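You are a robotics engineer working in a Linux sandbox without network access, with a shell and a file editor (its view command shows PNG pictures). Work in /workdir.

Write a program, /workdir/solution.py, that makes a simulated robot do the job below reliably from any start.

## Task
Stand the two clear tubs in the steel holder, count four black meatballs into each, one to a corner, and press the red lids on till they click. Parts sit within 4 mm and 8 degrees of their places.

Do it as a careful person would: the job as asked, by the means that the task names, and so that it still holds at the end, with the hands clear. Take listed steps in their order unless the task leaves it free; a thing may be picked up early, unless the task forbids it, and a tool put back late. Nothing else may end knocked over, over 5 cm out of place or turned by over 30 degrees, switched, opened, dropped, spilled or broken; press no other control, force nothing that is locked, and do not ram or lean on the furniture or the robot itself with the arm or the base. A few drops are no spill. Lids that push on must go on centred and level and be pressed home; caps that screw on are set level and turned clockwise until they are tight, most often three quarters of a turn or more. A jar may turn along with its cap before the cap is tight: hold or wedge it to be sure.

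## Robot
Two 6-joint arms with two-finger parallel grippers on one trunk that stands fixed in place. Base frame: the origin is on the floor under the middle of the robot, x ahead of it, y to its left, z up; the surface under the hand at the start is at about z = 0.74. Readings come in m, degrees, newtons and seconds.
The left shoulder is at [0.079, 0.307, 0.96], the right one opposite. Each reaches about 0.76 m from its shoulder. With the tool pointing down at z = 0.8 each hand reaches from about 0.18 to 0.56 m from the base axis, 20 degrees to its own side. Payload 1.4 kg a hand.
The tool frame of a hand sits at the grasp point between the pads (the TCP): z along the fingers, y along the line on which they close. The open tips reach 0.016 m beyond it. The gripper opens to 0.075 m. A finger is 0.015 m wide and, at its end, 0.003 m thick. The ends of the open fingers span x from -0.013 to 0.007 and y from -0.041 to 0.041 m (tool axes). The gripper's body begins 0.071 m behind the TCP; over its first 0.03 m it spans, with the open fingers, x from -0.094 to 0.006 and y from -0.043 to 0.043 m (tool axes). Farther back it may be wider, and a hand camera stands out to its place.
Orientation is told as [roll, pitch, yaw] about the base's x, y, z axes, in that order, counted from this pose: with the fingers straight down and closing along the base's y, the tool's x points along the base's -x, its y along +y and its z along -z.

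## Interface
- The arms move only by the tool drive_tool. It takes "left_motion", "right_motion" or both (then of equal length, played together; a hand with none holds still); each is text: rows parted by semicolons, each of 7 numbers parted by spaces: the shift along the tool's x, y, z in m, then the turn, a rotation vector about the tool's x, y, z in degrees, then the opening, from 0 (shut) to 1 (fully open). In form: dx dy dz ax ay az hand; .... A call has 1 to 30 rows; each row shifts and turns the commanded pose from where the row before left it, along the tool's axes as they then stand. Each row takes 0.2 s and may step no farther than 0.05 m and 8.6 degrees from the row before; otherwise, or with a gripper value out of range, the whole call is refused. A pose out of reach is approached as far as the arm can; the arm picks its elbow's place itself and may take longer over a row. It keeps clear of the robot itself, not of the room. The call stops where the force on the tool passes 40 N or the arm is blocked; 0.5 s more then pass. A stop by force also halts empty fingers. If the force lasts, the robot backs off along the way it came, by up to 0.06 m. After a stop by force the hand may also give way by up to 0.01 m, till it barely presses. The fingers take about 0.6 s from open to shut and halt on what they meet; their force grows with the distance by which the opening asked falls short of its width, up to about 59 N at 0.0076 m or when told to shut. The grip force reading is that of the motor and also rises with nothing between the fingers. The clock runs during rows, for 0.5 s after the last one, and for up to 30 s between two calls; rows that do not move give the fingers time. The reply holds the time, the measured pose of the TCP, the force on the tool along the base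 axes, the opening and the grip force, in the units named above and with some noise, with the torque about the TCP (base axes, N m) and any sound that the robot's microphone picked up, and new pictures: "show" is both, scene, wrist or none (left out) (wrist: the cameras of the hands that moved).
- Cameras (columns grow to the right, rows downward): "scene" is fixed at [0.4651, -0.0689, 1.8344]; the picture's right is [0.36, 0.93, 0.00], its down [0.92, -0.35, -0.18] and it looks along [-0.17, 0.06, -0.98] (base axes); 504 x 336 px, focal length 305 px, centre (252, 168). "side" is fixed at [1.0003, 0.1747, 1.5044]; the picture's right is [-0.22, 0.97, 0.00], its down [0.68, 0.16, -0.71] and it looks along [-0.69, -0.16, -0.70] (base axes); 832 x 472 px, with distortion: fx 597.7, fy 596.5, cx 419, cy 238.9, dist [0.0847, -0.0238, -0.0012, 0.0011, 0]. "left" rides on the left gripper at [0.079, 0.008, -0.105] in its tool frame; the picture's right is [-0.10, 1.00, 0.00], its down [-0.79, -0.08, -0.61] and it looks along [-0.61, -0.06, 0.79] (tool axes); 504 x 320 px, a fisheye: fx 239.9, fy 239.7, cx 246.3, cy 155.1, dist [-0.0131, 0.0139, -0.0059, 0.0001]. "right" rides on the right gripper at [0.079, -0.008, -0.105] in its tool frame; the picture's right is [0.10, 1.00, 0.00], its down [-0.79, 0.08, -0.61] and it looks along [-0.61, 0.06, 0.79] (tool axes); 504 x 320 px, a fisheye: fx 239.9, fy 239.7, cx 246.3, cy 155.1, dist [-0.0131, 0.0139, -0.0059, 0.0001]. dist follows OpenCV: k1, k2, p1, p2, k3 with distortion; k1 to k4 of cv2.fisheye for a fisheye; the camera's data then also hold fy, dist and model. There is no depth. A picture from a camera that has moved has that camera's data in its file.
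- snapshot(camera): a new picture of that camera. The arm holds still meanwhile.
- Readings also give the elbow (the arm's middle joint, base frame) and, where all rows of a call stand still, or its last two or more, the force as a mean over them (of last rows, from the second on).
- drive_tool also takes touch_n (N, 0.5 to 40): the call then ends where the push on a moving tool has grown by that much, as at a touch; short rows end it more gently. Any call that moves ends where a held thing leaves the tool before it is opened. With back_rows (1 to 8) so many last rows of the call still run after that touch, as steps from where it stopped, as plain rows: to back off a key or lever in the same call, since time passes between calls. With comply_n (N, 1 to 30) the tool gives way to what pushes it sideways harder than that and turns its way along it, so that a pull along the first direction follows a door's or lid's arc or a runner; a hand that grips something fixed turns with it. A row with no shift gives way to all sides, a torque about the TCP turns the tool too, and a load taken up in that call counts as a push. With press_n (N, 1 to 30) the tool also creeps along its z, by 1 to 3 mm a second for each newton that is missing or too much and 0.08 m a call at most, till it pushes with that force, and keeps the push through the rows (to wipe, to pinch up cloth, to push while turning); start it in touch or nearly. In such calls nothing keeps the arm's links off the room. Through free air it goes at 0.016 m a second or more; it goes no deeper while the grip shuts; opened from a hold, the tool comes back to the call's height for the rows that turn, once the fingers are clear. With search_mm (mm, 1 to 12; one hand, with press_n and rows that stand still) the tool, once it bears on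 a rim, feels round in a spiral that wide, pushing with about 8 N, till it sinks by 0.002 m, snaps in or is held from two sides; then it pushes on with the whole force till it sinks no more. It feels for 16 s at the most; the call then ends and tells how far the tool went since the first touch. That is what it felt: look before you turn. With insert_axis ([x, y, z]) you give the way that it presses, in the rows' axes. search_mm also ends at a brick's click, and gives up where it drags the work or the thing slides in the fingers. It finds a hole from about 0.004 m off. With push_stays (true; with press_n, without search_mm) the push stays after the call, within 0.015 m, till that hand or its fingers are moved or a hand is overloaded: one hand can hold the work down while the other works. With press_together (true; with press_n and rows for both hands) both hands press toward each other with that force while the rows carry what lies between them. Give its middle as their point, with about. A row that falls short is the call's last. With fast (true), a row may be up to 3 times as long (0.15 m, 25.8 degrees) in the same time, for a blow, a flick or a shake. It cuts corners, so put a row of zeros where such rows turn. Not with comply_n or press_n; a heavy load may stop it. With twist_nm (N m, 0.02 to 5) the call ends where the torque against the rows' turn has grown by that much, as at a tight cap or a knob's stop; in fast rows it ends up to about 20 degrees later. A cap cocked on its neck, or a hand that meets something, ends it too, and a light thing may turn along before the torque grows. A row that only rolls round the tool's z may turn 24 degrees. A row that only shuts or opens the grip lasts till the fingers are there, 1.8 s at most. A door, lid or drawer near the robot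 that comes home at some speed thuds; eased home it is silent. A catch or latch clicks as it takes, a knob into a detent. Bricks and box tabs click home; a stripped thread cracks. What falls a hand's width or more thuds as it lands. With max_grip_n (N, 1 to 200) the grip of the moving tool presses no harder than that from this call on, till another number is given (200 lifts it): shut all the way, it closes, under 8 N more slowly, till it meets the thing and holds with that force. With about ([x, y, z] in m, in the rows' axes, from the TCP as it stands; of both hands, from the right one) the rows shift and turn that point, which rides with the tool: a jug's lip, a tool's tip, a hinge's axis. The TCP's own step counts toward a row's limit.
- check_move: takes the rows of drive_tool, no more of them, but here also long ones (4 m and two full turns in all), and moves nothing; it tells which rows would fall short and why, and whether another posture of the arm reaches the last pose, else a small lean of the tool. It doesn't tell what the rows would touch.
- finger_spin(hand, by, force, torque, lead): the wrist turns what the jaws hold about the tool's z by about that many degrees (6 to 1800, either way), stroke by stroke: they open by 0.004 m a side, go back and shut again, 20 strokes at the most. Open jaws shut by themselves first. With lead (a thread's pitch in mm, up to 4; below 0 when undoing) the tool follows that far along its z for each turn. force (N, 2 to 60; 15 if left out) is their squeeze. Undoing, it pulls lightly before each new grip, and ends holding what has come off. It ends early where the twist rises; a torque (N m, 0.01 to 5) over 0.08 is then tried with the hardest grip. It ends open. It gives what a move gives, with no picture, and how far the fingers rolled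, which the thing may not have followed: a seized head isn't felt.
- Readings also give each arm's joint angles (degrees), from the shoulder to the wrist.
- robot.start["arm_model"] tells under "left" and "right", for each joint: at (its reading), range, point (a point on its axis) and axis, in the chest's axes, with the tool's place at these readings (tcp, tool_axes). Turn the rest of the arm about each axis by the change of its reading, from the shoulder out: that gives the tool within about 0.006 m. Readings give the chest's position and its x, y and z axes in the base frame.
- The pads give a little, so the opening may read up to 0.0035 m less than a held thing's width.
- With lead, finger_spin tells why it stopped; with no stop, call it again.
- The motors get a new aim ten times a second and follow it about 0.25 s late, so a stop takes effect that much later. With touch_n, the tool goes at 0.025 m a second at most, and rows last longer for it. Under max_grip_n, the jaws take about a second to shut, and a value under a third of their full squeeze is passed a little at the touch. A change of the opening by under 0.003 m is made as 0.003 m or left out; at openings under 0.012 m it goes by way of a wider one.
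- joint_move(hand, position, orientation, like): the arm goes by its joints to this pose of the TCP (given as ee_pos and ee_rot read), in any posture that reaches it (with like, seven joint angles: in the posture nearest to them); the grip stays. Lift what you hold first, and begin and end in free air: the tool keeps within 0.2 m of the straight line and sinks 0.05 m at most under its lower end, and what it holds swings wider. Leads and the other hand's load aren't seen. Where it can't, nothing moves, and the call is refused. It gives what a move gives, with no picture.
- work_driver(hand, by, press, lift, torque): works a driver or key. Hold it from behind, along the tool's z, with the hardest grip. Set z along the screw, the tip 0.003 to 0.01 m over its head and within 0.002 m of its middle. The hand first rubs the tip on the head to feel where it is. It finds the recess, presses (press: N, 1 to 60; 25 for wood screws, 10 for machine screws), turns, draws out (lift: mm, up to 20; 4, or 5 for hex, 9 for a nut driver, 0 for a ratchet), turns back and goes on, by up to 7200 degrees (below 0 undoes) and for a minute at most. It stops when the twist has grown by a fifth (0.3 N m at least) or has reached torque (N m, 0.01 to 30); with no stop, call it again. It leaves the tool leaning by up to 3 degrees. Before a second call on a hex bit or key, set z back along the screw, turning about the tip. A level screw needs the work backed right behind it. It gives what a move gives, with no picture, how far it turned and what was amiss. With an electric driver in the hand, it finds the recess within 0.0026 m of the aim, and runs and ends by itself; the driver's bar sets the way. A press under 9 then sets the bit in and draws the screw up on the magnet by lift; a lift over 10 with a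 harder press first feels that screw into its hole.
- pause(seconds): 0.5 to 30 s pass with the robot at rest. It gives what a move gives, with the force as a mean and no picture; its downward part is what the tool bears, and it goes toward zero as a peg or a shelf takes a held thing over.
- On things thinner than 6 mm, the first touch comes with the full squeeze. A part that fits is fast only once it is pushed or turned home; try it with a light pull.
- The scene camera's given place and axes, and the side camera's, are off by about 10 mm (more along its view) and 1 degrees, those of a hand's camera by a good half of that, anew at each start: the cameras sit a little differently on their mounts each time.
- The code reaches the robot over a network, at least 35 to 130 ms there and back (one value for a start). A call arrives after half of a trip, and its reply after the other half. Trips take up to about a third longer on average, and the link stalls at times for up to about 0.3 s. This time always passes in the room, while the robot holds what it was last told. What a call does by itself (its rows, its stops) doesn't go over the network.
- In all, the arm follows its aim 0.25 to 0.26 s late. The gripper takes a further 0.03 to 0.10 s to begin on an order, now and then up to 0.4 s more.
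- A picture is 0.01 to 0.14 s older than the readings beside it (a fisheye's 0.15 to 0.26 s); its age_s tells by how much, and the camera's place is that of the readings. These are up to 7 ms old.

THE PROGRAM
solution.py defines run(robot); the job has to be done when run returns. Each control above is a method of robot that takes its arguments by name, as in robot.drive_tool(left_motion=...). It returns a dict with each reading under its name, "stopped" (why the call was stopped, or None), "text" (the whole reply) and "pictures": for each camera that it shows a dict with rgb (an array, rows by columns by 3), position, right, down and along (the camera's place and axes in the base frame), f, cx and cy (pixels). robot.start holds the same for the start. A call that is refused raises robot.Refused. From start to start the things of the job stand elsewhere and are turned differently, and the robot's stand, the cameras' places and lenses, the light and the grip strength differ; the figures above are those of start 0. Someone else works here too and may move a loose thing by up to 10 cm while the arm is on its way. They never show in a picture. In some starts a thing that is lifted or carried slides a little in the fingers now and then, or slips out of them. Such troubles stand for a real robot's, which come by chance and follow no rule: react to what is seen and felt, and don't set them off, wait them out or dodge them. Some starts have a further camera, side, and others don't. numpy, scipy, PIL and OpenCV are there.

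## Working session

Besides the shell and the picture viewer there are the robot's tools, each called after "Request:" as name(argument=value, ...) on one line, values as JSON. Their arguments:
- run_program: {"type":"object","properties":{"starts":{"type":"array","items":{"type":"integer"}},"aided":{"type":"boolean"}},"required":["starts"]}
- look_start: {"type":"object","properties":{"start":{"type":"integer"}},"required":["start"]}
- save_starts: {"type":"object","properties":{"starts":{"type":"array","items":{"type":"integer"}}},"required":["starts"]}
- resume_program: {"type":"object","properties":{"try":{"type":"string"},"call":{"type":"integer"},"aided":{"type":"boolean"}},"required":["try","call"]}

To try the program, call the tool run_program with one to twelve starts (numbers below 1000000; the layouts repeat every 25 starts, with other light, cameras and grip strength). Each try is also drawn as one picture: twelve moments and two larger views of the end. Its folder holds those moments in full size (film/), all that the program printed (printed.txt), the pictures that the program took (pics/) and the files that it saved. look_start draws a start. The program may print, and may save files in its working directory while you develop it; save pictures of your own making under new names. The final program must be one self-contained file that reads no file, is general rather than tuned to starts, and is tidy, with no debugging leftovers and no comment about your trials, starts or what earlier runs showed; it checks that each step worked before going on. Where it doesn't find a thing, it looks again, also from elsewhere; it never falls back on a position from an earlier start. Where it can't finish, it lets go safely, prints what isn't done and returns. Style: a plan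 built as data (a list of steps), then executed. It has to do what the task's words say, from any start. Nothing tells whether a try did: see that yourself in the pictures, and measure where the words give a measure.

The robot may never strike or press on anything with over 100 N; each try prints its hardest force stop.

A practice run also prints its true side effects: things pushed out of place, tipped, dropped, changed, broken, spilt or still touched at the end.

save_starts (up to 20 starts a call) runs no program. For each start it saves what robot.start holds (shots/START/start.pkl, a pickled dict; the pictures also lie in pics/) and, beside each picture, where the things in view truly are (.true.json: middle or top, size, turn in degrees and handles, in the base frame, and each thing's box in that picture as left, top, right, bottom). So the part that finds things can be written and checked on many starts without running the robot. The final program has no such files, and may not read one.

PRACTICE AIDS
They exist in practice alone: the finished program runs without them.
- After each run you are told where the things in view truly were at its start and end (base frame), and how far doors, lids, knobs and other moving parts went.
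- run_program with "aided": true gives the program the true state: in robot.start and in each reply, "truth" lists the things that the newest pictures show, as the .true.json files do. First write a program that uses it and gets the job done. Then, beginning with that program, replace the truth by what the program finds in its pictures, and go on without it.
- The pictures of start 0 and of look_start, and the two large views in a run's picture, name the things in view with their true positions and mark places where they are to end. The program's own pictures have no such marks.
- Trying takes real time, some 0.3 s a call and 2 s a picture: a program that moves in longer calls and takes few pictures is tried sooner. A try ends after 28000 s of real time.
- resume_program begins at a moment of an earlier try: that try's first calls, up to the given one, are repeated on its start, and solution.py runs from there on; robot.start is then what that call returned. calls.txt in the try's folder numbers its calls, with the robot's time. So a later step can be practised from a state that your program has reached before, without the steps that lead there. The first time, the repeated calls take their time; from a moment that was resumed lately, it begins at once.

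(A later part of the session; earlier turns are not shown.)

```bash
cd /workdir; sed -n 1,280p src/90_job*
```

```text
# ---------------------------------------------------------------- doing the job

ROUGHLY, LOOSELY, CLOSELY = tolerance(0.035, 0.035, 15, 15), tolerance(0.002, 0.002, 3, 3), tolerance(0.0012, 0.003, 2, 2)
FOR_HOOKING, FOR_DROPPING = tolerance(0.0012, 0.0018, 1.4, 0.9), tolerance(0.0007, 0.0018, 3, 4)
FOR_SPREADING = tolerance(0.001, 0.002, 4, 7)
PRESS_FORCES, HARDEST_PRESS = (12, 22), 29

# How far a held thing may be from where it is thought to be: level across the fingers, along their closing line
# and upward, then turned about these three axes.
JUST_GRIPPED = np.array([0.002, 0.0005, 0.0005, 0.5 * DEG, 0.5 * DEG, 2 * DEG])
SLID = np.array([0.002, 0.0005, 0.004, 1 * DEG, 5 * DEG, 4 * DEG])


class Setback(Exception):
    """Something did not go as planned; the step is taken up afresh."""


class Worker:
    """Does the steps of the plan with one arm at a time, the other one parked."""

    def __init__(self, robot):
        self.robot = robot
        self.arms = [Arm(robot, "right"), Arm(robot, "left")]
        self.active, self.bench, self.cameras, self.searches, self.in_doubt = None, None, {}, 0, False

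    # ---- looking

    def fixed_views(self):
        """New pictures of the fixed cameras, with the robot blanked out, in the station frame once that is known."""
        views = []
        for name in ("scene", "side"):
            if name not in self.robot.start["pictures"]:
                continue
            view = View(self.robot.snapshot(camera=name)["pictures"][name])
            view.free = view.free.copy()
            cover(view, view.free, apply(inverse(view.told), list(itertools.product(*zip(*slab(*SHELF)[1:])))), 4)
            for arm in self.arms:
                centres, radii = arm.spheres(arm.links(), arm.opening)
                for centre, radius in zip(apply(inverse(view.told) @ arm.station, centres[0]), radii):
                    cover(view, view.free, centre + square(0, 0, radius + 0.01, radius + 0.01, 0))
            if name not in self.cameras:
                view.doubt = mount_doubt(view)
                found = self.find_station(view)
                if not found:
                    continue
                self.cameras[name] = inverse(found.pose)
            view.pose, view.doubt = self.cameras[name], spread(0.002, 0.001, 0.2, 0.2)
            views.append(view)
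        return views

    def find_station(self, view):
        """The fit of the station to a view in the base frame. The first one founds the station frame."""
        found = find_holder(view, TABLE_HEIGHT + BOARD_THICKNESS, station_edges)
        if found and not self.bench:
            self.bench = Bench(found[0])
            for arm in self.arms:
                arm.station = found[0]
        return found and found[1]

    def look(self, arm, just_gripped=False, again=True):
        """A view of the hand's camera. It tells where the hand is and how it holds its load."""
        view = arm.view()
        whole = view.free.copy()
        if arm.held and arm.held.kind != "tub":
            cover(view, view.free, apply(inverse(arm.mount) @ arm.hold, outline_points(arm.held.kind)), 5)
        fit = self.bench.register(view)
        if fit:
            arm.learn_place(view, fit)
        elif again:
            arm.send([], 1, show="wrist")
            return self.look(arm, just_gripped, False)
        view.placed, view.free = bool(fit), whole
        if arm.held and arm.held.kind == "ball":
            self.see_held_ball(arm, view, just_gripped)
        elif arm.held and just_gripped:
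            self.see_load(arm, view, JUST_GRIPPED, SURE[arm.held.kind] - 0.05)
        elif arm.held and arm.held.kind == "lid":
            self.see_load(arm, view, SLID, 0.8, least=0.003)
        return view

    def see_held_ball(self, arm, view, just_gripped):
        """Finds the ball between the fingers. When just gripped it still lies on the ground, which tells its depth."""
        centre = (arm.pose @ arm.hold)[:3, 3]
        if just_gripped:
            score, where = best_ball(view, np.r_[centre[:2], arm.held.pose[2, 3]], 0.004, circle_score)
            centre = steadied(view.eye, where[:3, 3], centre) if score > 0.3 else centre
        else:
            centre = slid_ball(view, centre, unit(np.cross(arm.pose[:3, 1], UP)))
        arm.hold[:3, 3] = apply(inverse(arm.pose), centre)

    def see_load(self, arm, view, play, support, least=0.0):
        """Finds the held tub or lid, given this much play; a shift of under least is put down to the picture."""
        kind, up, mask = arm.held.kind, arm.pose[2, :3], view.free.copy()
        if kind == "lid":
            reds = [apply(thing.pose, outline_points(kind)) for thing in self.bench.things() if thing.kind == kind]
            label = apply(self.bench.holder, square(*LABEL, PLATE_TOP))
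            for points in [np.linspace(label[:2], label[:1:-1], 5).reshape(-1, 3), *reds]:
                if view.sees(points).any():
                    cover(view, mask, apply(inverse(view.pose), points), 3)
        level = pose(proper([np.cross([0, 1, 0], up), [0, 1, 0], up]), apply(arm.hold, HANDLING[kind].height * UP))
        to_thing = carry_over(inverse(arm.hold) @ level)
        doubt = to_thing @ np.diag(play ** 2) @ to_thing.T
        fit = fit_edges(view, EDGES[kind], inverse(arm.mount) @ arm.hold, doubt, mask=mask, tries=30)
        if fit.count >= 4 and fit.support > support and np.linalg.norm((arm.mount @ fit.pose - arm.hold)[:3, 3]) >= least:
            arm.hold = arm.mount @ fit.pose

    def peer(self, arm, point, farther=0.0, avoid=()):
        """Moves the hand to where its camera sees the point well, in another turn than the poses to avoid, and looks."""
        goals = hand_poses(point, VIEW_POINT + farther * unit(VIEW_POINT - arm.mount[:3, 3]))
        wanted = 0.02 if arm.ready else 0.05
        costs, links = pose_costs(self.bench, arm, goals, arm.opening, arm.held, wanted, load_spheres(arm))
        costs += way_costs(arm.links(), links)
        for other in avoid:
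            costs += 6 * np.maximum(goals[:, :3, 1] @ other[:3, 1] - 0.6, 0) / 0.4
        if not costs.min() < 60:
            raise Setback("no place to look from")
        self.travel(arm, links[costs.argmin()])
        return self.look(arm)

    def survey(self, thorough=False):
        """Takes stock from the fixed cameras and, if thorough, from a hand's camera all round the board."""
        views = []
        if thorough:
            self.searches += 1
            for x, y in square(*BOARD[:2], 0.11, 0.13, 0)[:, :2]:
                arm = self.arms[int(apply(self.bench.station, [x, y, 0])[1] > 0.03)]
                self.take_turn(arm)
                views.append(self.peer(arm, np.array([x, y, 0]), 0.06 + 0.03 * (self.searches % 3)))
        self.take_turn(None)
        fixed = self.fixed_views()
        for view in fixed[:1]:
            self.bench.follow_holder(view)
        self.bench.take_stock(fixed + [view for view in views if view.placed])

    def take_bearings(self):
        """After a mishap: looks anew at the whole bench and into the open pockets."""
        arm, self.in_doubt = self.active, False
        self.survey()
        if arm and not arm.held:
            self.take_turn(arm)
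            for pocket in self.bench.pockets:
                if not pocket.lid:
                    self.inspect(arm, pocket)

    # ---- moving

    def mishap(self, text):
        self.in_doubt = True
        return Setback(text)

    def check(self, arm, stopped):
        """Raises a setback if the load has left the hand or the move was cut short."""
        if arm.held and arm.opening < HANDLING[arm.held.kind].width - 0.006:
            lost, arm.held = arm.held, None
            raise self.mishap(f"the {lost.kind} slipped out")
        if stopped and stopped != FELL_SHORT:
            raise self.mishap(f"the {arm.hand} arm {stopped.split(';')[0]}")

    def expect(self, arm, goal, within):
        if np.abs(arm.miss(goal) / within).max() > 1:
            raise Setback(f"the {arm.hand} hand does not get to its place")

    def travel(self, arm, end, show=True):
        postures = route(self.bench, arm, end) if self.bench else [arm.links(), end]
        self.check(arm, arm.follow(np.concatenate([arm.arc(a, b) for a, b in zip(postures, postures[1:])]), show=show))

    def travel_to(self, arm, goal):
        links, room = arm.reach(goal)
        if room[0] < -1 * DEG:
            raise Setback("a pose on the way is out of reach")
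        self.travel(arm, links[0])
        self.expect(arm, goal, ROUGHLY)

    def glide(self, arm, goal, speed=0.08, **options):
        self.check(arm, arm.glide(goal, speed, **options))

    def trim(self, arm, goal, within, tries=7):
        there = arm.trim(goal, within, tries)
        self.check(arm, arm.stopped)
        return there

    def park(self, arm):
        self.travel(arm, np.r_[PARKED[:5], np.clip(arm.links()[5], -1, 1)], show=False)

    def take_turn(self, arm):
        """Parks the arm at work and, unless arm is None, gets that one ready."""
        if self.active and self.active is not arm:
            self.park(self.active)
        self.active = arm
        if arm and not arm.ready:
            self.calibrate(arm)

    def calibrate(self, arm):
        """Learns how the camera sits on the hand and where the hand truly is, from three sides of the holder."""
        views, poses, mounted = [], [], False
        for farther in (0.13, 0.10, 0.07, 0.13, 0.16, 0.10, 0.13):
            view = self.peer(arm, self.bench.holder[:3, 3] + 0.02 * np.array([0, -1, 0]), farther, poses[-2:])
            if not mounted:
                mounted = arm.find_mount()
                view = self.look(arm)
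            poses.append(arm.pose)
            views += [view] * view.placed
            if len(views) == 3:
                arm.ready = True
                self.bench.map_pile(views)
                return
        raise Setback(f"the {arm.hand} camera does not find the holder")

    # ---- taking things

    def best_grasp(self, things, arms, target):
        options = [grasp._replace(cost=grasp.cost + 2.0 * (arm is not self.active) + 1.5 * (not arm.ready))
                   for arm in arms if things for grasp in grasps(self.bench, arm, things, target)]
        return min((grasp for grasp in options if grasp.cost < 80), key=lambda grasp: grasp.cost, default=None)

    def choose(self, kind, target):
        """The best grasp of any loose thing of the kind, with its arm ready; searches if none is known."""
        for search in (None, False, True):
            if search is not None:
                self.survey(search)
            while True:
                grasp = self.best_grasp([thing for thing in self.bench.loose if thing.kind == kind], self.arms, target)
                if not grasp:
                    break
                was_ready = grasp.arm.ready
                self.take_turn(grasp.arm)
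                if was_ready:
                    return grasp
        raise Setback(f"no {kind} is found within reach")

    def sight(self, arm, thing, span):
        """Looks at the thing and at what lies round it."""
        kinds = {other.kind for other in self.bench.loose} if span > 0.05 else {thing.kind}
        if thing not in self.bench.refresh(self.look(arm), thing, span, kinds):
            self.bench.forget(thing)
            raise Setback(f"the {thing.kind} is not where it was seen")

    def fetch(self, kind, target):
        """Has a thing of the kind in hand, gripped so that it can be set on the target; returns the arm."""
        for arm in self.arms:
            if arm.held:
                self.take_turn(arm)
                if arm.held.kind == kind:
                    return arm
                self.put_back(arm)
        grasp, handling = self.choose(kind, target), HANDLING[kind]
        arm, thing = grasp.arm, grasp.thing

        def goal(height=0.0):
            return raised(thing.pose @ grasp.hold, height, thing.pose[:3, 2])

        for _ in range(4):
            if abs(arm.opening - grasp.opening) > 0.003:
                arm.set_fingers(grasp.opening)
            self.travel_to(arm, goal(HOVER))
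            self.sight(arm, thing, 0.12)
            grasp = self.best_grasp([thing], [arm], target)
            if not grasp:
                thing.score -= 0.3
                raise Setback(f"the {kind} is out of reach")
            if np.abs(arm.miss(goal(HOVER)) / tolerance(0.015, 0.02, 12, 16)).max() < 1:
                break
        if abs(arm.opening - grasp.opening) > 0.003:
            arm.set_fingers(grasp.opening)
        self.glide(arm, goal(handling.clear), show=True)
        self.sight(arm, thing, 0.03)
        self.trim(arm, goal(handling.clear), CLOSELY)
        self.expect(arm, goal(handling.clear), 3 * CLOSELY)
        self.glide(arm, goal(), 0.05)
        if arm.miss(goal())[2] < -0.007:
            self.glide(arm, goal(handling.clear))
            raise Setback(f"the fingers came down on the {kind}")
        self.trim(arm, goal(), LOOSELY, 3)
        arm.set_fingers(0, handling.force, show="wrist")
        if abs(arm.opening - handling.width) > 0.005:
            arm.set_fingers(grasp.opening)
            self.glide(arm, goal(HOVER))
            self.bench.vain.append((kind, thing.pose))
            raise Setback(f"the fingers missed the {kind}")
        self.bench.loose.remove(thing)
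```

```bash
cd /workdir; sed -n 280,540p src/90_job*; cat dev/xlog.py dev/xaim.py dev/xresume.py dev/state.py
```

```text
        self.bench.loose.remove(thing)
        arm.held, arm.hold = thing, inverse(arm.pose) @ thing.pose
        arm.hold[1, 3] -= apply(arm.hold, handling.height * UP)[1]
        self.look(arm, just_gripped=True)
        self.glide(arm, goal(0.035))
        return arm

    # ---- setting things down

    def bring(self, arm, goal, within):
        """Brings the load to the tool pose that goal() gives for the present hold, by turns looking and correcting."""
        self.travel_to(arm, raised(goal(), 0.02))
        if not self.look(arm).placed:
            raise self.mishap("the holder is not where it was seen")
        self.glide(arm, goal(), 0.06, show=True)
        for left in range(4, -1, -1):
            self.look(arm)
            near = np.abs(arm.miss(goal()) / within).max() < 2.5
            if self.trim(arm, goal(), within, 6):
                if near:
                    return
            elif left:
                self.rise(arm, 0.008)
                self.glide(arm, goal(), 0.04, show=True)
        self.expect(arm, goal(), 2 * within)

    def pick_pose(self, arm, goals, opening, extra=0.0, wanted=0.008):
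        """Which of these tool poses suits best to set the load down from; puts the load back if none will do."""
        costs, links = pose_costs(self.bench, arm, goals, opening, wanted=wanted, rise=0.025)
        costs += extra + way_costs(arm.links(), links)
        if not costs.min() < 120:
            self.put_back(arm)
            raise Setback("the place is out of reach with this grip")
        return costs.argmin()

    def hook(self, arm, target):
        """Sets the tub or lid in hand on the target, corner first; returns that corner and the tool pose for any stage."""
        stages, opening = HOOKING[arm.held.kind], HANDLING[arm.held.kind].openings[0]
        options = list(itertools.product(quarters(target), square(0, 0, 1, 1, 0)))
        first, last = (np.array([hooked(target, *option, stage) for option in options]) @ inverse(arm.hold)
                       for stage in (stages[0], stages[-1]))
        option = options[self.pick_pose(arm, first, opening, pose_costs(self.bench, arm, last, opening)[0])]

        def goal(stage=stages[0]):
            return hooked(target, *option, stage) @ inverse(arm.hold)

        self.bring(arm, goal, FOR_HOOKING)
        arm.clicked = False
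        for stage in stages[1:]:
            self.glide(arm, goal(stage), 0.02, free=False, show=stage is stages[-1])
        return option[1], goal

    def rise(self, arm, height):
        self.glide(arm, raised(arm.pose, height), 0.06)

    def let_go(self, arm, opening, height=0.03):
        thing, arm.held = arm.held, None
        thing.pose = arm.pose @ arm.hold
        arm.set_fingers(opening)
        self.rise(arm, height)
        return thing

    def put_back(self, arm, home=None):
        """Sets the load down on a free spot, as near as may be to the point home or to where it was taken from."""
        home = arm.held.pose[:3, 3] if home is None else home
        spots, opening = free_spots(self.bench, arm.held), HANDLING[arm.held.kind].openings[-1]
        goals = spots @ inverse(arm.hold)
        costs, links = pose_costs(self.bench, arm, raised(goals, 0.005), opening, load=load_spheres(arm), rise=0.035)
        costs += way_costs(arm.links(), links) + 25 * np.linalg.norm(spots[:, :3, 3] - home, axis=1)
        if not np.isfinite(costs.min()):
            raise Setback(f"there is no place to put the {arm.held.kind} down")
        spot = spots[costs.argmin()]
        self.travel_to(arm, raised(spot @ inverse(arm.hold), 0.03))
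        self.look(arm)
        self.glide(arm, spot @ inverse(arm.hold), 0.04, free=False)
        arm.relax()
        self.bench.loose.append(self.let_go(arm, opening))

    def inspect(self, arm, pocket, corner=None):
        """Looks into a pocket: whether a tub stands there and which corners hold a ball. What is amiss gets more looks."""
        views, poses = [], []
        for _ in range(3):
            view = self.peer(arm, apply(self.bench.seat(pocket), [0, 0, 0.015]), 0, poses)
            poses.append(arm.pose)
            views += [view] * view.placed
            if view.placed and not pocket.tub and len(views) > 1:
                self.bench.see_tub(views, pocket)
            if view.placed and pocket.tub:
                self.bench.see_balls(view, pocket)
                if corner is None or corner in pocket.balls:
                    return

    def seat(self, pocket):
        seat = self.bench.seat(pocket)
        arm = self.fetch("tub", seat)
        pocket.nest = self.hook(arm, seat)[0]
        self.look(arm)
        if (arm.pose @ arm.hold)[2, 3] > seat[2, 3] + 0.003:
            self.rise(arm, 0.02)
            self.put_back(arm)
            raise Setback("the tub caught on the holder")
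        arm.relax()
        self.let_go(arm, FULL_OPENING)
        self.inspect(arm, pocket)
        if not pocket.tub:
            raise self.mishap("the tub does not stand in the holder")

    def fill(self, pocket, corner):
        """Drops a ball into the corner. One that could only be taken with a far leaning hand is first laid down nearer."""
        target = pose(None, pocket.cell(corner))
        arm = self.fetch("ball", target)
        if lean_of(arm.pose) > STEEP_LEAN:
            self.put_back(arm, arm.shoulder() + 0.42 * unit(target[:3, 3] - arm.shoulder()))
            arm = self.fetch("ball", target)
        opening = arm.opening + 0.008

        def goals():
            return drop_poses(arm, pocket.cell(0.98 * np.array(corner)), pocket.rim()[2, 3], opening, arm.hold[:3, 3])

        tipped = np.arccos(np.clip((goals() @ arm.hold)[:, 2, 2], -1, 1))
        best = self.pick_pose(arm, goals(), opening, tipping_cost(tipped), 0.004)
        self.bring(arm, lambda: goals()[best], FOR_DROPPING)
        self.let_go(arm, opening, 0.015)
        self.inspect(arm, pocket, corner)
        if corner not in pocket.balls:
            raise self.mishap("the ball does not lie in its corner")

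    def spread(self, pocket):
        """Moves a ball that lies too far in out to its corner: the shut fingertips dip into the tub's middle and open."""
        corner = pocket.astray()[0]
        goals = spread_poses(pocket, corner)
        costs = np.array([pose_costs(self.bench, arm, goals, 0, wanted=0.0035, rise=0.025)[0] + 4 * (arm is not self.active)
                          for arm in self.arms])
        if not costs.min() < 60:
            raise Setback("there is no room for the fingertips")
        which, best = np.unravel_index(costs.argmin(), costs.shape)
        arm = self.arms[which]
        self.take_turn(arm)
        arm.set_fingers(0, 15)
        self.bring(arm, lambda: goals[best], FOR_SPREADING)
        widest = spread_opening(arm, arm.pose, pocket.cell(0.98 * np.array(corner)))
        for opening in (widest - 0.0066, widest - 0.0033, widest, 0):
            arm.set_fingers(opening, 15)
        pocket.tub.pose = self.bench.seat(pocket)
        self.rise(arm, 0.03)
        self.inspect(arm, pocket)
        if pocket.astray():
            raise Setback("a ball lies off its place")

    def close(self, pocket):
        arm = self.fetch("lid", pocket.rim())
        goal, stopped = self.hook(arm, pocket.rim())[1], None
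        for force in PRESS_FORCES:
            if not arm.clicked and not stopped:
                stopped = arm.push(goal((-0.002, 0, -0.005)), -force * UP)
        if not arm.clicked:
            arm.press(HARDEST_PRESS)
        arm.relax()
        self.check(arm, None)
        if not arm.clicked:
            self.rise(arm, 0.025)
            if len(arm.shunned) % 2:
                self.put_back(arm)
            raise Setback("the lid did not click")
        pocket.lid = arm.held
        self.let_go(arm, HANDLING["lid"].openings[0])

    # ---- the plan

    def find_bench(self):
        """Parks both arms and finds the station with the fixed cameras or, failing that, from high up with a hand's."""
        for arm in self.arms:
            arm.sync()
            self.park(arm)
        self.fixed_views()
        for (arm, side), (x, y) in itertools.product(zip(self.arms, (-1, 1)), ((0.34, 0.2), (0.42, 0.1), (0.34, 0.05))):
            if not self.bench:
                if self.active not in (None, arm):
                    self.park(self.active)
                self.active = arm
                self.travel_to(arm, pose(turn([0, -15 * DEG, 0]) @ TOOL_DOWN, (x, side * y, 0.98)))
                self.find_station(arm.view())
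        if not self.bench:
            raise Setback("the holder is not found")
        self.survey()

    def state(self, step):
        """Whether the step is done, and whether what it builds on is."""
        if step.action == "find_bench" or not self.bench:
            return bool(self.bench), step.action == "find_bench"
        pocket = self.bench.pockets[step.pocket]
        return {"seat": (pocket.tub, True), "fill": (step.corner in pocket.balls, pocket.tub and not pocket.lid),
                "spread": (not pocket.astray(), not pocket.lid),
                "close": (pocket.lid, len(pocket.balls) == len(CORNERS))}[step.action]

    def do(self, step):
        for arm in self.arms:
            arm.shunned = []
        for _ in range(step.attempts):
            try:
                if self.in_doubt and self.bench:
                    self.take_bearings()
                done, due = self.state(step)
                if done or not due:
                    return
                arguments = [] if step.pocket is None else [self.bench.pockets[step.pocket]]
                getattr(self, step.action)(*arguments, *[step.corner] * bool(step.corner))
            except (Setback, self.robot.Refused) as setback:
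                print(f"{step.text}: {setback}")
                if self.active:
                    self.active.shunned.append(self.active.links())

    def withdraw(self):
        """Puts down whatever is still held and takes the hands clear."""
        for _ in range(3):
            try:
                for arm in self.arms:
                    if arm.held:
                        self.take_turn(arm)
                        self.put_back(arm)
                return self.take_turn(None)
            except (Setback, self.robot.Refused) as setback:
                print(f"withdraw: {setback}")


Step = namedtuple("Step", "text action attempts pocket corner", defaults=(None, None))


def filling(k):
    """The steps that fill tub k, diagonal by diagonal."""
    steps = []
    for n, corner in enumerate(CORNERS):
        steps += [Step(f"put ball {n + 1} into tub {k + 1}", "fill", 10, k, corner)]
        steps += [Step(f"see that {n + 1} balls sit in the corners of tub {k + 1}", "spread", 4, k)] * (n % 2)
    return steps


PLAN = [Step("find the things", "find_bench", 5),
        *(Step(f"stand tub {k + 1} in the holder", "seat", 10, k) for k in (0, 1)),
        *filling(0), *filling(1),
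        *(Step(f"press the lid onto tub {k + 1}", "close", 10, k) for k in (0, 1))]


def run(robot):
    worker = Worker(robot)
    for step in PLAN:
        worker.do(step)
    worker.withdraw()
    for step in PLAN:
        if not worker.state(step)[0]:
            print("not done:", step.text)


import pickle, traceback, time, builtins
LOG=[]; LOOKS=[]; OUT=open('notes.txt','w')
U=np.array([1e3,1e3,1e3,57.3,57.3,57.3])
np.set_printoptions(precision=1,suppress=True,linewidth=250)
def note(*a): builtins.print('[%d]'%(len(LOG)-1),*a,file=OUT,flush=True)
def print(*a): note('PRINT',*a); builtins.print(*[str(x)[:90] for x in a])
NAMES={'tub':'portion','lid':'lid','ball':'ball'}
class Rec:
    def __init__(s,r): s.seen={}; s._r=r; s.start=r.start; s.Refused=r.Refused; s.truth=[]; s.F=None; LOG.append(('start',{},r.start)); s.see(r.start)
    def see(s,r):
        if r.get('truth'):
            s.watch(r['truth'])
            s.truth=r['truth']; h=[t for t in s.truth if 'holder' in t['name']]
            if h and s.F is None:
                k=np.round((np.array(h[0]['centre'][:2])-[.4293,-.0472])/.035355); s.F=flat(*(np.array([.4293,-.0472])+k*.035355),.75,-135*DEG)
    def watch(s,T):
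        old=s.seen
        for t in T:
            if 'holder' in t['name'] or 'shirt' in t['name'] or 'board' in t['name']:
                o=old.get(t['name']); c=np.array(t['centre'])
                if o is None or np.abs(o-c).max()>.0025:
                    old[t['name']]=c
                    if o is not None: note('MOVED',t['name'],(c-o)*1e3,t.get('yaw'))
    def local(s): return [(t['name'],apply(inverse(s.F),t['centre']),t.get('yaw',0)+135,t.get('tilt',0)) for t in s.truth] if s.F is not None else []
    def err(s,kind,where):
        c=apply(where,[0,0,{'tub':.0168,'lid':.0123,'ball':0}[kind]]); T=[t for t in s.local() if NAMES[kind] in t[0]]
        if not T: return ''
        t=min(T,key=lambda t:np.linalg.norm(t[1]-c))
        return 'err %s'%((c-t[1])*1e3)+('' if kind=='ball' else ' yaw %.1f tilt %.1f/%d'%(wrap(yaw_of(where)/DEG-t[2],90),tilt_of(where)/DEG,t[3]))
    def __getattr__(s,n):
        def f(**k):
            r=getattr(s._r,n)(**k); LOG.append((n,k,r)); s.see(r)
            extra=[l for l in r.get('text','').split('\n') if l and not l.startswith(('left_','right_','clock','chest','stops so far','left joints','right joints','taken'))]
            if extra or r.get('stopped'): note('   >>',r.get('stopped'),extra)
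            return r
        return f
def after(cls,name,fn):
    old=getattr(cls,name)
    def new(self,*a,**k):
        n=len(LOG); out=old(self,*a,**k); fn(self,out,len(LOG)-n,*a,**k); return out
    setattr(cls,name,new)
def before(cls,name,fn):
    old=getattr(cls,name)
    def new(self,*a,**k): fn(self,*a,**k); return old(self,*a,**k)
    setattr(cls,name,new)
def mm(p): return (np.asarray(p)[:3,3]*1e3).round().astype(int).tolist()
R=None; LAST={}
def _look(w,view,n,arm,*a,**k):
    f=LAST.get('fit')
    note('look',arm.hand[0],'%.2f/%d'%(f.support,f.count) if f else 'UNPLACED','local',six_of(inverse(arm.pose)@inverse(arm.local)@arm.pose)*U,('held '+R.err(arm.held.kind,arm.pose@arm.hold)+' in %s'%(six_of(arm.hold)[:3]*1e3)) if arm.held else '')
    LOOKS.append(dict(call=len(LOG)-1,hand=arm.hand,pose=view.pose,doubt=view.doubt,placed=view.placed,mount=arm.mount,opening=arm.opening,held=arm.held and arm.held.kind,hold=arm.hold,truth=R.local(),holder=w.bench.holder,tool=arm.pose,tubs=[p.tub and p.tub.pose for p in w.bench.pockets],things=[(t.kind,t.pose,t.score) for t in w.bench.things()]))
after(Worker,'look',_look)
after(Bench,'register',lambda b,out,n,view:LAST.update(fit=out))
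after(Bench,'refresh',lambda b,out,n,view,target,span,kinds:note('  shown',['%s %.2f %s'%(t.kind,t.score,R.err(t.kind,t.pose)) if t is target else '%s%s'%(t.kind,mm(t.pose)[:2]) for t in out]))
after(Bench,'take_stock',lambda b,out,n,*a:note('stock',['%s%s%.2f'%(t.kind,mm(t.pose)[:2],t.score) for t in b.loose]))
after(Worker,'trim',lambda w,out,n,arm,goal,*a:note('  trim',n,out,arm.miss(goal)*U))
after(Worker,'glide',lambda w,out,n,arm,goal,*a,**k:note('  glide',arm.miss(goal)*U,'F',arm.force))
after(Worker,'travel',lambda w,out,n,arm,end,**k:note('  travel',n,mm(arm.pose),(end-arm.links())/DEG))
def _grasp(w,g,n,things,arms,target):
    if g:
        t=g.thing.pose@g.hold; note('grasp',g.arm.hand,g.thing.kind,mm(g.thing.pose),'cost %.1f open %d lean %d yaw %d'%(g.cost,g.opening*1e3,np.arccos(-t[2,2])/DEG,np.arctan2(t[1,1],t[0,1])/DEG))
    else: note('no grasp',len(things))
after(Worker,'best_grasp',_grasp)
after(Arm,'set_fingers',lambda a,out,n,opening,*x,**k:note('  fingers %.1f -> %.1f %.1fN'%(opening*1e3,a.opening*1e3,a.reply[a.hand+'_grasp_force'])))
after(Arm,'find_mount',lambda a,out,n:note('mount',out))
after(Arm,'push',lambda a,out,n,goal,force,*x:note('  push',force,'miss',a.miss(goal)*U,'F',a.force))
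after(Worker,'inspect',lambda w,out,n,arm,p,*a:note('inspect',p.tub and R.err('tub',p.tub.pose),[((v.pose[:2,3]-p.tub.pose[:2,3])*1e3).round(1).tolist() for v in p.balls.values()],p.tub and [((t[1]-p.tub.pose[:3,3])*1e3).round().astype(int).tolist() for t in R.local() if 'ball' in t[0] and np.linalg.norm(t[1][:2]-p.tub.pose[:2,3])<.045]))
before(Worker,'do',lambda w,step:note('=====',step.text,'cpu %d'%time.process_time()))
after(Worker,'hook',lambda w,out,n,arm,t:note('hooked',out[0][:2],(inverse(t)@arm.pose@arm.hold)[:3,3]*1e3))
after(Bench,'see_tub',lambda b,out,n,views,p:note('see_tub',bool(p.tub),np.array([100*b.fit(v,'tub',b.seat(p),spread(.001,.0005,.5,1)).support for v in views])))
after(Arm,'press',lambda a,out,n,force:note('  press',force,out,'F',a.force))
_run=run
def run(robot):
    global R
    R=Rec(robot)
    try: _run(R)
    except Exception: note(traceback.format_exc()); raise
    finally: pickle.dump((LOG,LOOKS),open('log.pkl','wb'))

_drop_poses=drop_poses
def drop_poses(arm,cell,rim,opening,centre):
    if arm.held:
        p=min([q for q in W_.bench.pockets if q.tub],key=lambda p:np.linalg.norm(p.tub.pose[:2,3]-cell[:2])); s=np.sign(cell-p.tub.pose[:3,3])*[1,1,0]
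        cell=cell-s*[[.004,0,0],[0,.0045,0],[.003,.003,0],[.005,-.001,0],[0,0,0]][(len(p.balls)*2+sum(len(q.balls) for q in W_.bench.pockets)+int(arm.told[2,3]*0))%5]
    return _drop_poses(arm,cell,rim,opening,centre)
before(Worker,'do',lambda w,s:globals().update(W_=w))

import zlib,base64,io
class _U(pickle.Unpickler):
    def find_class(s,m,n): return globals()[n] if m=='oldsol' else super().find_class(m,n)
def restore(robot):
    S=_U(io.BytesIO(zlib.decompress(base64.b64decode(STATE)))).load(); now=robot.start
    fake=dict(rgb=np.zeros((8,8,3)),f=100,cx=4,cy=4,right=[1,0,0],down=[0,1,0],along=[0,0,1],position=[0,0,0])
    robot.start=dict(S['start'],pictures={c:fake for c in S['cams']}); robot.see(robot.start); robot.see(now)
    w=Worker(robot); w.__dict__.update(S['worker']); w.bench=Bench(S['bench']['station']); w.bench.__dict__.update(S['bench']); w.bench.pile_gaps=w.bench.pile_gaps.astype(float)
    for a,d in zip(w.arms,S['arms']): a.__dict__.update(d); a.read(now)
    w.active=None if S['active'] is None else w.arms[S['active']]
    return w
def _run(robot):
    w=restore(robot)
    if 'experiment' in globals(): return experiment(w)
    for step in PLAN: w.do(step)
    w.withdraw()
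    for step in PLAN:
        if not w.state(step)[0]: print("not done:", step.text)
# python dev/state.py <run> <call> : replays the run offline up to the first step/attempt start at that call, writes /tmp/state.py (embeds the state)
import sys,pickle,glob,os,types,zlib,base64,numpy as np
d=glob.glob('/workdir/runs/'+sys.argv[1])[0]; N=int(sys.argv[2])
LOG=pickle.load(open(d+'/log.pkl','rb'))[0]
os.makedirs('/tmp/smoke',exist_ok=True); os.chdir('/tmp/smoke')
M=types.ModuleType('oldsol'); sys.modules['oldsol']=M; exec(compile(open(d+'/solution.py').read(),'old','exec'),M.__dict__)
class Done(BaseException): pass
class Robot:
    class Refused(Exception): pass
    start=LOG[0][2]; n=0
    def __getattr__(s,name):
        def f(**k):
            s.n+=1; assert LOG[s.n][0]==name,(s.n,name); assert s.n<=N,'passed'
            return LOG[s.n][2]
        return f
r=Robot(); old=M.Worker.state
def state(w,step):
    if r.n==N:
        S=dict(arms=[{k:v for k,v in a.__dict__.items() if k not in('robot','reply','chain')} for a in w.arms],active=w.arms.index(w.active) if w.active else None,
               bench={k:(v.astype(np.float16) if k=='pile_gaps' else v) for k,v in w.bench.__dict__.items() if k!='pile_points'},worker={k:v for k,v in w.__dict__.items() if k not in('robot','arms','active','bench')},
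               start={k:v for k,v in LOG[0][2].items() if k!='pictures'},cams=list(LOG[0][2]['pictures']))
        open('/tmp/state.py','w').write('\nSTATE=%r\n'%base64.b64encode(zlib.compress(pickle.dumps(S),9)).decode()); print('saved before',step.text); raise Done
    return old(w,step)
M.Worker.state=state
try: M.run(r)
except Done: pass
```

```bash
cd /workdir/dev; cat spreads.py; python spreads.py '017*'; cd ..; for r in runs/017*; do echo "#### $r"; grep -E "PRINT|hooked|see_tub|MOVED" $r/notes.txt | cut -c1-170; done
```

```text
from drops import *
import glob
np.set_printoptions(precision=1,suppress=True,linewidth=220)
for d in sorted(glob.glob('/workdir/runs/'+sys.argv[1])):
    LOG,LOOKS,i=rd(d.split('/')[-1]); S=station(i%25)
    for c,(n,k,r) in enumerate(LOG):
        h='right' if 'right_motion' in k else 'left'
        if k.get('max_grip_n') in(15,200) and LOG[c-1][2].get(h+'_gripper_width',1)<.003 and .003<r[h+'_gripper_width']<.024:
            c0=max(j for j in range(c) if LOG[j][1].get('max_grip_n')==15); K=[K for K in LOOKS if K['call']<c][-1]
            R=S[:3,:3].T@tool_of(r,h)[:3,:3]
            print(i,c,'open',[round(LOG[c+j][2][h+'_gripper_width']*1e3,1) for j in range(3)],'tool y',R[:,1],'z',R[:,2],'moved',(np.subtract(r[h+'_ee_pos'],LOG[c-1][2][h+'_ee_pos'])*1e3)@S[:3,:3])
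            last=None
            for j in range(c0+1,c+6):
                F,B=incell(LOG[j][2].get('truth') or [],r[h+'_ee_pos'])
                if F is None: continue
                B.sort(key=lambda b:(b[0][0]*b[0][1]>0,b[0][0]>0)); t=inverse(S)@F
                s='tub %s %d  '%((t[:2,3]*1e3-[np.sign(t[0,3])*48,8.1]),round(yaw_of(t)/DEG))+'  '.join('%5.1f %5.1f %2.0f/%3d'%(*b[0],b[1]['tilt']) for b in B)
                if s!=last: print('    %+d'%(j-c),s)
                last=s
307 93 open [4.0, 8.0, 11.0] tool y [ 0.7 -0.7  0. ] z [ 0. -0. -1.] moved [-0.5  0.5  0.2]
    -2 tub [0.9 1.4] 0  -14.1  11.3 16/ 26   10.6 -16.3 15/  3
    +0 tub [0.9 1.4] 0  -14.1  11.3 16/ 26   11.3 -17.0 15/  0
    +1 tub [0.9 0. ] 0  -17.0  17.0 16/ 32   14.1 -17.0 15/  0
    +2 tub [ 1.6 -0.7] 0  -17.7  17.7 16/ 32   14.1 -17.0 15/  0
307 126 open [4.0, 8.0, 11.0] tool y [-0.7 -0.7 -0. ] z [ 0. -0. -1.] moved [-0.4 -0.   0.1]
    -2 tub [ 1.6 -0.7] 0  -17.7  17.7 16/ 32   14.1 -17.0 15/  0  -15.6 -12.7 15/  3   12.7  14.1 15/  0
    -1 tub [ 1.6 -0.7] 0  -17.7  17.7 16/ 32   14.1 -17.0 15/  0  -15.6 -12.7 15/  2   12.7  14.1 15/  0
    +0 tub [ 0.2 -0.7] 0  -17.7  16.3 16/ 36   14.1 -17.0 15/  0  -17.0 -15.6 15/  0   14.8  16.3 15/  0
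307 136 open [4.0, 8.0, 11.0] tool y [ 0.7 -0.7  0. ] z [-0.1 -0.2 -1. ] moved [0.  0.1 0. ]
    -3 tub [ 0.2 -0.7] 0  -17.7  16.3 16/ 36   14.1 -17.0 15/  0  -17.0 -15.6 15/  0   14.8  16.3 15/  0
    -1 tub [ 0.2 -0.7] 0  -17.7  16.3 16/ 36   14.1 -17.0 15/  0  -17.7 -16.3 15/  0   14.8  16.3 15/  0
307 154 open [8.0, 11.0, 14.1] tool y [ 0.7 -0.7 -0.2] z [-0.1  0.1 -1. ] moved [-0.1  0.1  0. ]
    -11 tub [ 0.2 -0.7] 0  -17.7  16.3 16/ 36   14.1 -17.0 15/  0  -17.7 -16.3 15/  0   14.8  16.3 15/  0
    -10 tub [-0.5 -1.4] 0  -17.0  17.0 16/ 36   14.8 -16.3 15/  0  -17.0 -15.6 15/  0   15.6  17.0 15/  0
    -9 tub [-0.5 -1.4] 0  -17.0  17.0 16/ 36   14.8 -16.3 15/  0  -17.7 -16.3 15/  0   15.6  17.0 15/  0
    -8 tub [-0.5 -1.4] 0  -17.7  16.3 16/ 36   14.8 -16.3 15/  0  -17.7 -16.3 15/  0   15.6  17.0 15/  0
    -7 tub [-0.5 -1.4] 0  -17.7  16.3 16/ 36   14.8 -16.3 15/  0  -17.7 -16.3 15/  1   15.6  17.0 15/  0
    -6 tub [-0.5 -1.4] 0  -17.7  16.3 16/ 36   14.8 -16.3 15/  0  -17.7 -16.3 15/  2   15.6  17.0 15/  0
    -3 tub [-0.5 -1.4] 0  -17.7  16.3 16/ 36   14.8 -16.3 15/  0  -17.7 -16.3 15/  0   15.6  17.0 15/  0
    -2 tub [-0.5 -1.4] 0  -17.7  16.3 16/ 36   14.8 -16.3 15/  0  -18.4 -17.0 15/  3   15.6  17.0 15/  0
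    -1 tub [-0.5 -1.4] 0  -17.7  16.3 16/ 36   14.8 -16.3 15/  0  -18.4 -17.0 15/  0   15.6  17.0 15/  0
    +2 tub [-1.2 -0.7] 0  -17.0  15.6 16/ 36   17.7 -16.3 15/  0  -17.7 -17.7 15/  0   16.3  16.3 15/  0
307 188 open [6.1, 8.0, 12.0] tool y [ 0.7 -0.7  0. ] z [ 0. -0. -1.] moved [ 0.  -0.1  0.1]
    -2 tub [-1.1  0.7] 0  -16.3  14.8 15/  0   12.7 -14.1 15/  0
    +0 tub [-1.1  0.7] 0  -16.3  14.8 15/  0   14.8 -16.3 15/  0
    +2 tub [-0.3  0. ] 0  -17.7  17.7 15/  0   16.3 -16.3 15/  0
307 235 open [8.0, 11.0, 14.1] tool y [-0.7 -0.7  0. ] z [ 0. -0. -1.] moved [-0.1 -0.1  0.1]
    -2 tub [-0.3  0. ] 0  -17.7  17.7 15/  0   16.3 -16.3 15/  0  -11.3 -15.6 15/  0   10.6  16.3 15/  2
    +0 tub [-0.3  0. ] 0  -17.7  17.7 15/  0   16.3 -16.3 15/  0  -12.7 -17.0 15/  0   12.7  18.4 15/  0
    +1 tub [-0.3  0. ] 0  -17.7  17.7 15/  0   16.3 -16.3 15/  0  -14.8 -17.7 15/  0   13.4  19.1 15/  0
    +2 tub [-0.3  0. ] 0  -17.7  17.7 15/  0   16.3 -16.3 15/  0  -15.6 -18.4 15/  0   14.8  19.1 15/  0
313 234 open [5.9, 9.9, 12.9] tool y [-0.7  0.7  0.2] z [ 0.2  0.4 -0.9] moved [0.1 0.2 0.1]
    -5 tub [ 0.5 -1.2] 0  -16.3  16.3 15/  0   14.1  -9.9 15/153
    -4 tub [ 0.5 -1.2] 0  -16.3  16.3 15/  0   14.1  -9.9 15/154
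    -3 tub [ 0.5 -1.2] 0  -16.3  16.3 15/  0   14.8 -10.6 15/153
    -2 tub [ 0.5 -1.2] 0  -16.3  16.3 15/  0   14.8 -10.6 15/154
    +0 tub [ 1.2 -0.5] 0  -17.0  15.6 15/  0   17.7 -12.0 15/154
    +2 tub [ 1.2 -0.5] 0  -17.7  16.3 15/  1   17.7 -12.0 15/153
    +3 tub [ 1.2 -0.5] 0  -17.0  15.6 15/  0   17.7 -12.0 15/154
313 337 open [7.9, 11.9, 14.9] tool y [-0.7 -0.7 -0. ] z [-0.2  0.2 -1. ] moved [0.4 0.8 0.2]
    -3 tub [ 4.  -0.5] 0  -17.0  17.0 15/  0   17.7 -13.4 15/154  -13.4 -13.4 15/  0   14.1  14.1 13/162
    +0 tub [ 4.  -0.5] -1  -15.2  17.4 15/  0   17.9 -13.1 15/154  -14.6 -15.1 15/  0   16.7  17.3 13/162
    +1 tub [ 4.  -0.5] -1  -15.2  17.4 15/  0   17.9 -13.1 15/154  -16.0 -16.5 15/  0   16.7  17.3 13/162
    +2 tub [ 4.  -0.5] -1  -15.2  17.4 15/  0   17.9 -13.1 15/154  -16.0 -16.5 15/  0   17.4  18.0 13/163
313 350 open [5.9, 7.9, 11.9] tool y [ 0.7 -0.7 -0. ] z [-0.2 -0.1 -1. ] moved [0. 0. 0.]
    -6 tub [ 4.  -0.5] -1  -15.2  17.4 15/  0   17.9 -13.1 15/154  -16.0 -16.5 15/  0   17.4  18.0 13/163
    +2 tub [ 4.  -0.5] -1  -15.2  17.4 15/  0   17.9 -13.1 15/154  -16.0 -16.5 15/  0   17.4  18.0 13/162
313 362 open [6.3, 8.9, 12.9] tool y [ 0.7 -0.7 -0. ] z [-0.2 -0.1 -1. ] moved [-0.1 -0.1  0.1]
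    -5 tub [ 4.  -0.5] -1  -15.2  17.4 15/  0   17.9 -13.1 15/154  -16.0 -16.5 15/  0   17.4  18.0 13/162
    +2 tub [4.  0.9] -1  -15.9  16.7 15/  0   17.2 -13.8 15/154  -16.7 -17.3 15/  0   16.7  17.3 13/162
321 98 open [4.0, 8.0, 11.2] tool y [ 0.7 -0.7 -0.2] z [-0.1  0.1 -1. ] moved [-0.3  0.3  0.2]
    -2 tub [ 0.7 -1.2] 0  -12.7  15.6 15/  0   11.3 -17.0 15/  2
    +0 tub [1.4 0.9] 0  -14.8  16.3 15/  0   17.0 -15.6 15/  0
    +2 tub [1.4 0.9] 0  -14.8  16.3 15/  0   17.0 -17.0 15/  0
321 137 open [7.6, 10.4, 13.6] tool y [-0.7 -0.7  0. ] z [-0.1  0.1 -1. ] moved [0. 0. 0.]
    -3 tub [1.4 0.9] 0  -14.8  16.3 15/  0   17.0 -17.0 15/  0  -17.7 -13.4 15/  0   15.6  15.6 15/  0
    +1 tub [0.7 0.2] 0  -15.6  17.0 15/  0   17.7 -16.3 15/  0  -18.4 -14.1 15/  0   16.3  16.3 15/  0
    +2 tub [-0.   0.9] 0  -14.8  16.3 15/  0   16.3 -16.3 15/  0  -18.4 -15.6 15/  0   17.7  16.3 15/  0
321 174 open [6.0, 10.0, 12.8] tool y [ 0.7 -0.7  0. ] z [ 0. -0. -1.] moved [-0.1 -0.4  0. ]
    -3 tub [-0.6 -1.2] 0   -9.9  18.4 16/ 29   12.0 -13.4 15/ 44
    +0 tub [0.2 0.9] 0  -17.7  17.7 15/  0   17.0 -17.0 15/ 45
321 223 open [6.0, 10.0, 14.0] tool y [-0.7 -0.7  0. ] z [ 0. -0. -1.] moved [0.1 0.1 0.2]
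    -2 tub [0.2 0.9] 0  -17.7  17.7 15/  0   17.0 -17.0 15/ 45  -11.3 -15.6 15/  0   17.7  14.8 14/135
    +0 tub [0.2 0.9] 0  -17.7  17.7 15/  0   17.0 -17.0 15/ 45  -14.1 -17.0 15/  0   17.7  14.8 14/135
    +1 tub [-0.6  0.2] 0  -17.7  17.7 15/  0   17.0 -17.0 15/ 45  -14.1 -17.0 15/  0   19.1  14.8 14/131
    +2 tub [-0.6 -1.2] 0  -16.3  16.3 15/  0   17.0 -17.0 14/ 45  -15.6 -17.0 15/  0   19.1  17.7 14/131
    +3 tub [-1.3  0.9] 0  -16.3  17.7 15/  0   17.0 -17.0 15/ 44  -16.3 -14.8 15/  0   18.4  17.0 14/131
#### runs/017_start307
[25] hooked [1 1] [1.7 1.7 0.1]
[30] see_tub True [65.8 69.9]
[44] hooked [-1  1] [-0.9  0.3  1.4]
[49] see_tub True [61.2 60.9]
[131] PRINT see that 4 balls sit in the corners of tub 1: a ball lies off its place
[141] PRINT see that 4 balls sit in the corners of tub 1: a ball lies off its place
[252] hooked [ 1 -1] [-1.3  2.9 -3.8]
[268] hooked [ 1 -1] [-0.3  2.  -4.2]
#### runs/017_start313
[14] PRINT stand tub 1 in the holder: the tub is not where it was seen
[15] PRINT stand tub 1 in the holder: the tub is not where it was seen
[30] hooked [ 1 -1] [0.4 1.4 4.1]
[36] PRINT stand tub 1 in the holder: the tub caught on the holder
[51] hooked [1 1] [0.5 1.8 1.2]
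[56] see_tub True [63.7 49.4]
[77] hooked [ 1 -1] [ 3.2 -0.2 -0.6]
[82] see_tub True [59.  64.3]
[147] PRINT put ball 4 into tub 1: the ball is not where it was seen
[273] PRINT put ball 4 into tub 2: the ball slipped out
[286] PRINT put ball 4 into tub 2: the ball slipped out
[300] PRINT put ball 4 into tub 2: the ball slipped out
[313] MOVED tub holder [-1. -3.  0.] -136.0
[342] PRINT see that 4 balls sit in the corners of tub 2: a ball lies off its place
[355] PRINT see that 4 balls sit in the corners of tub 2: a ball lies off its place
[380] hooked [1 1] [-1.3 -3.5 -3.4]
[404] hooked [1 1] [-0.3 -4.2 -4.3]
#### runs/017_start321
[25] hooked [ 1 -1] [0.6 1.8 4.1]
[31] PRINT stand tub 1 in the holder: the tub caught on the holder
[43] hooked [ 1 -1] [2.3 0.1 1.1]
[48] see_tub True [62.5 74.1]
[63] hooked [-1 -1] [ 0.2 -1.8  2.9]
[68] see_tub True [74.5 65.2]
[239] hooked [ 1 -1] [-2.1  1.2 -4. ]
[254] hooked [ 1 -1] [-1.   1.5 -3.7]
```

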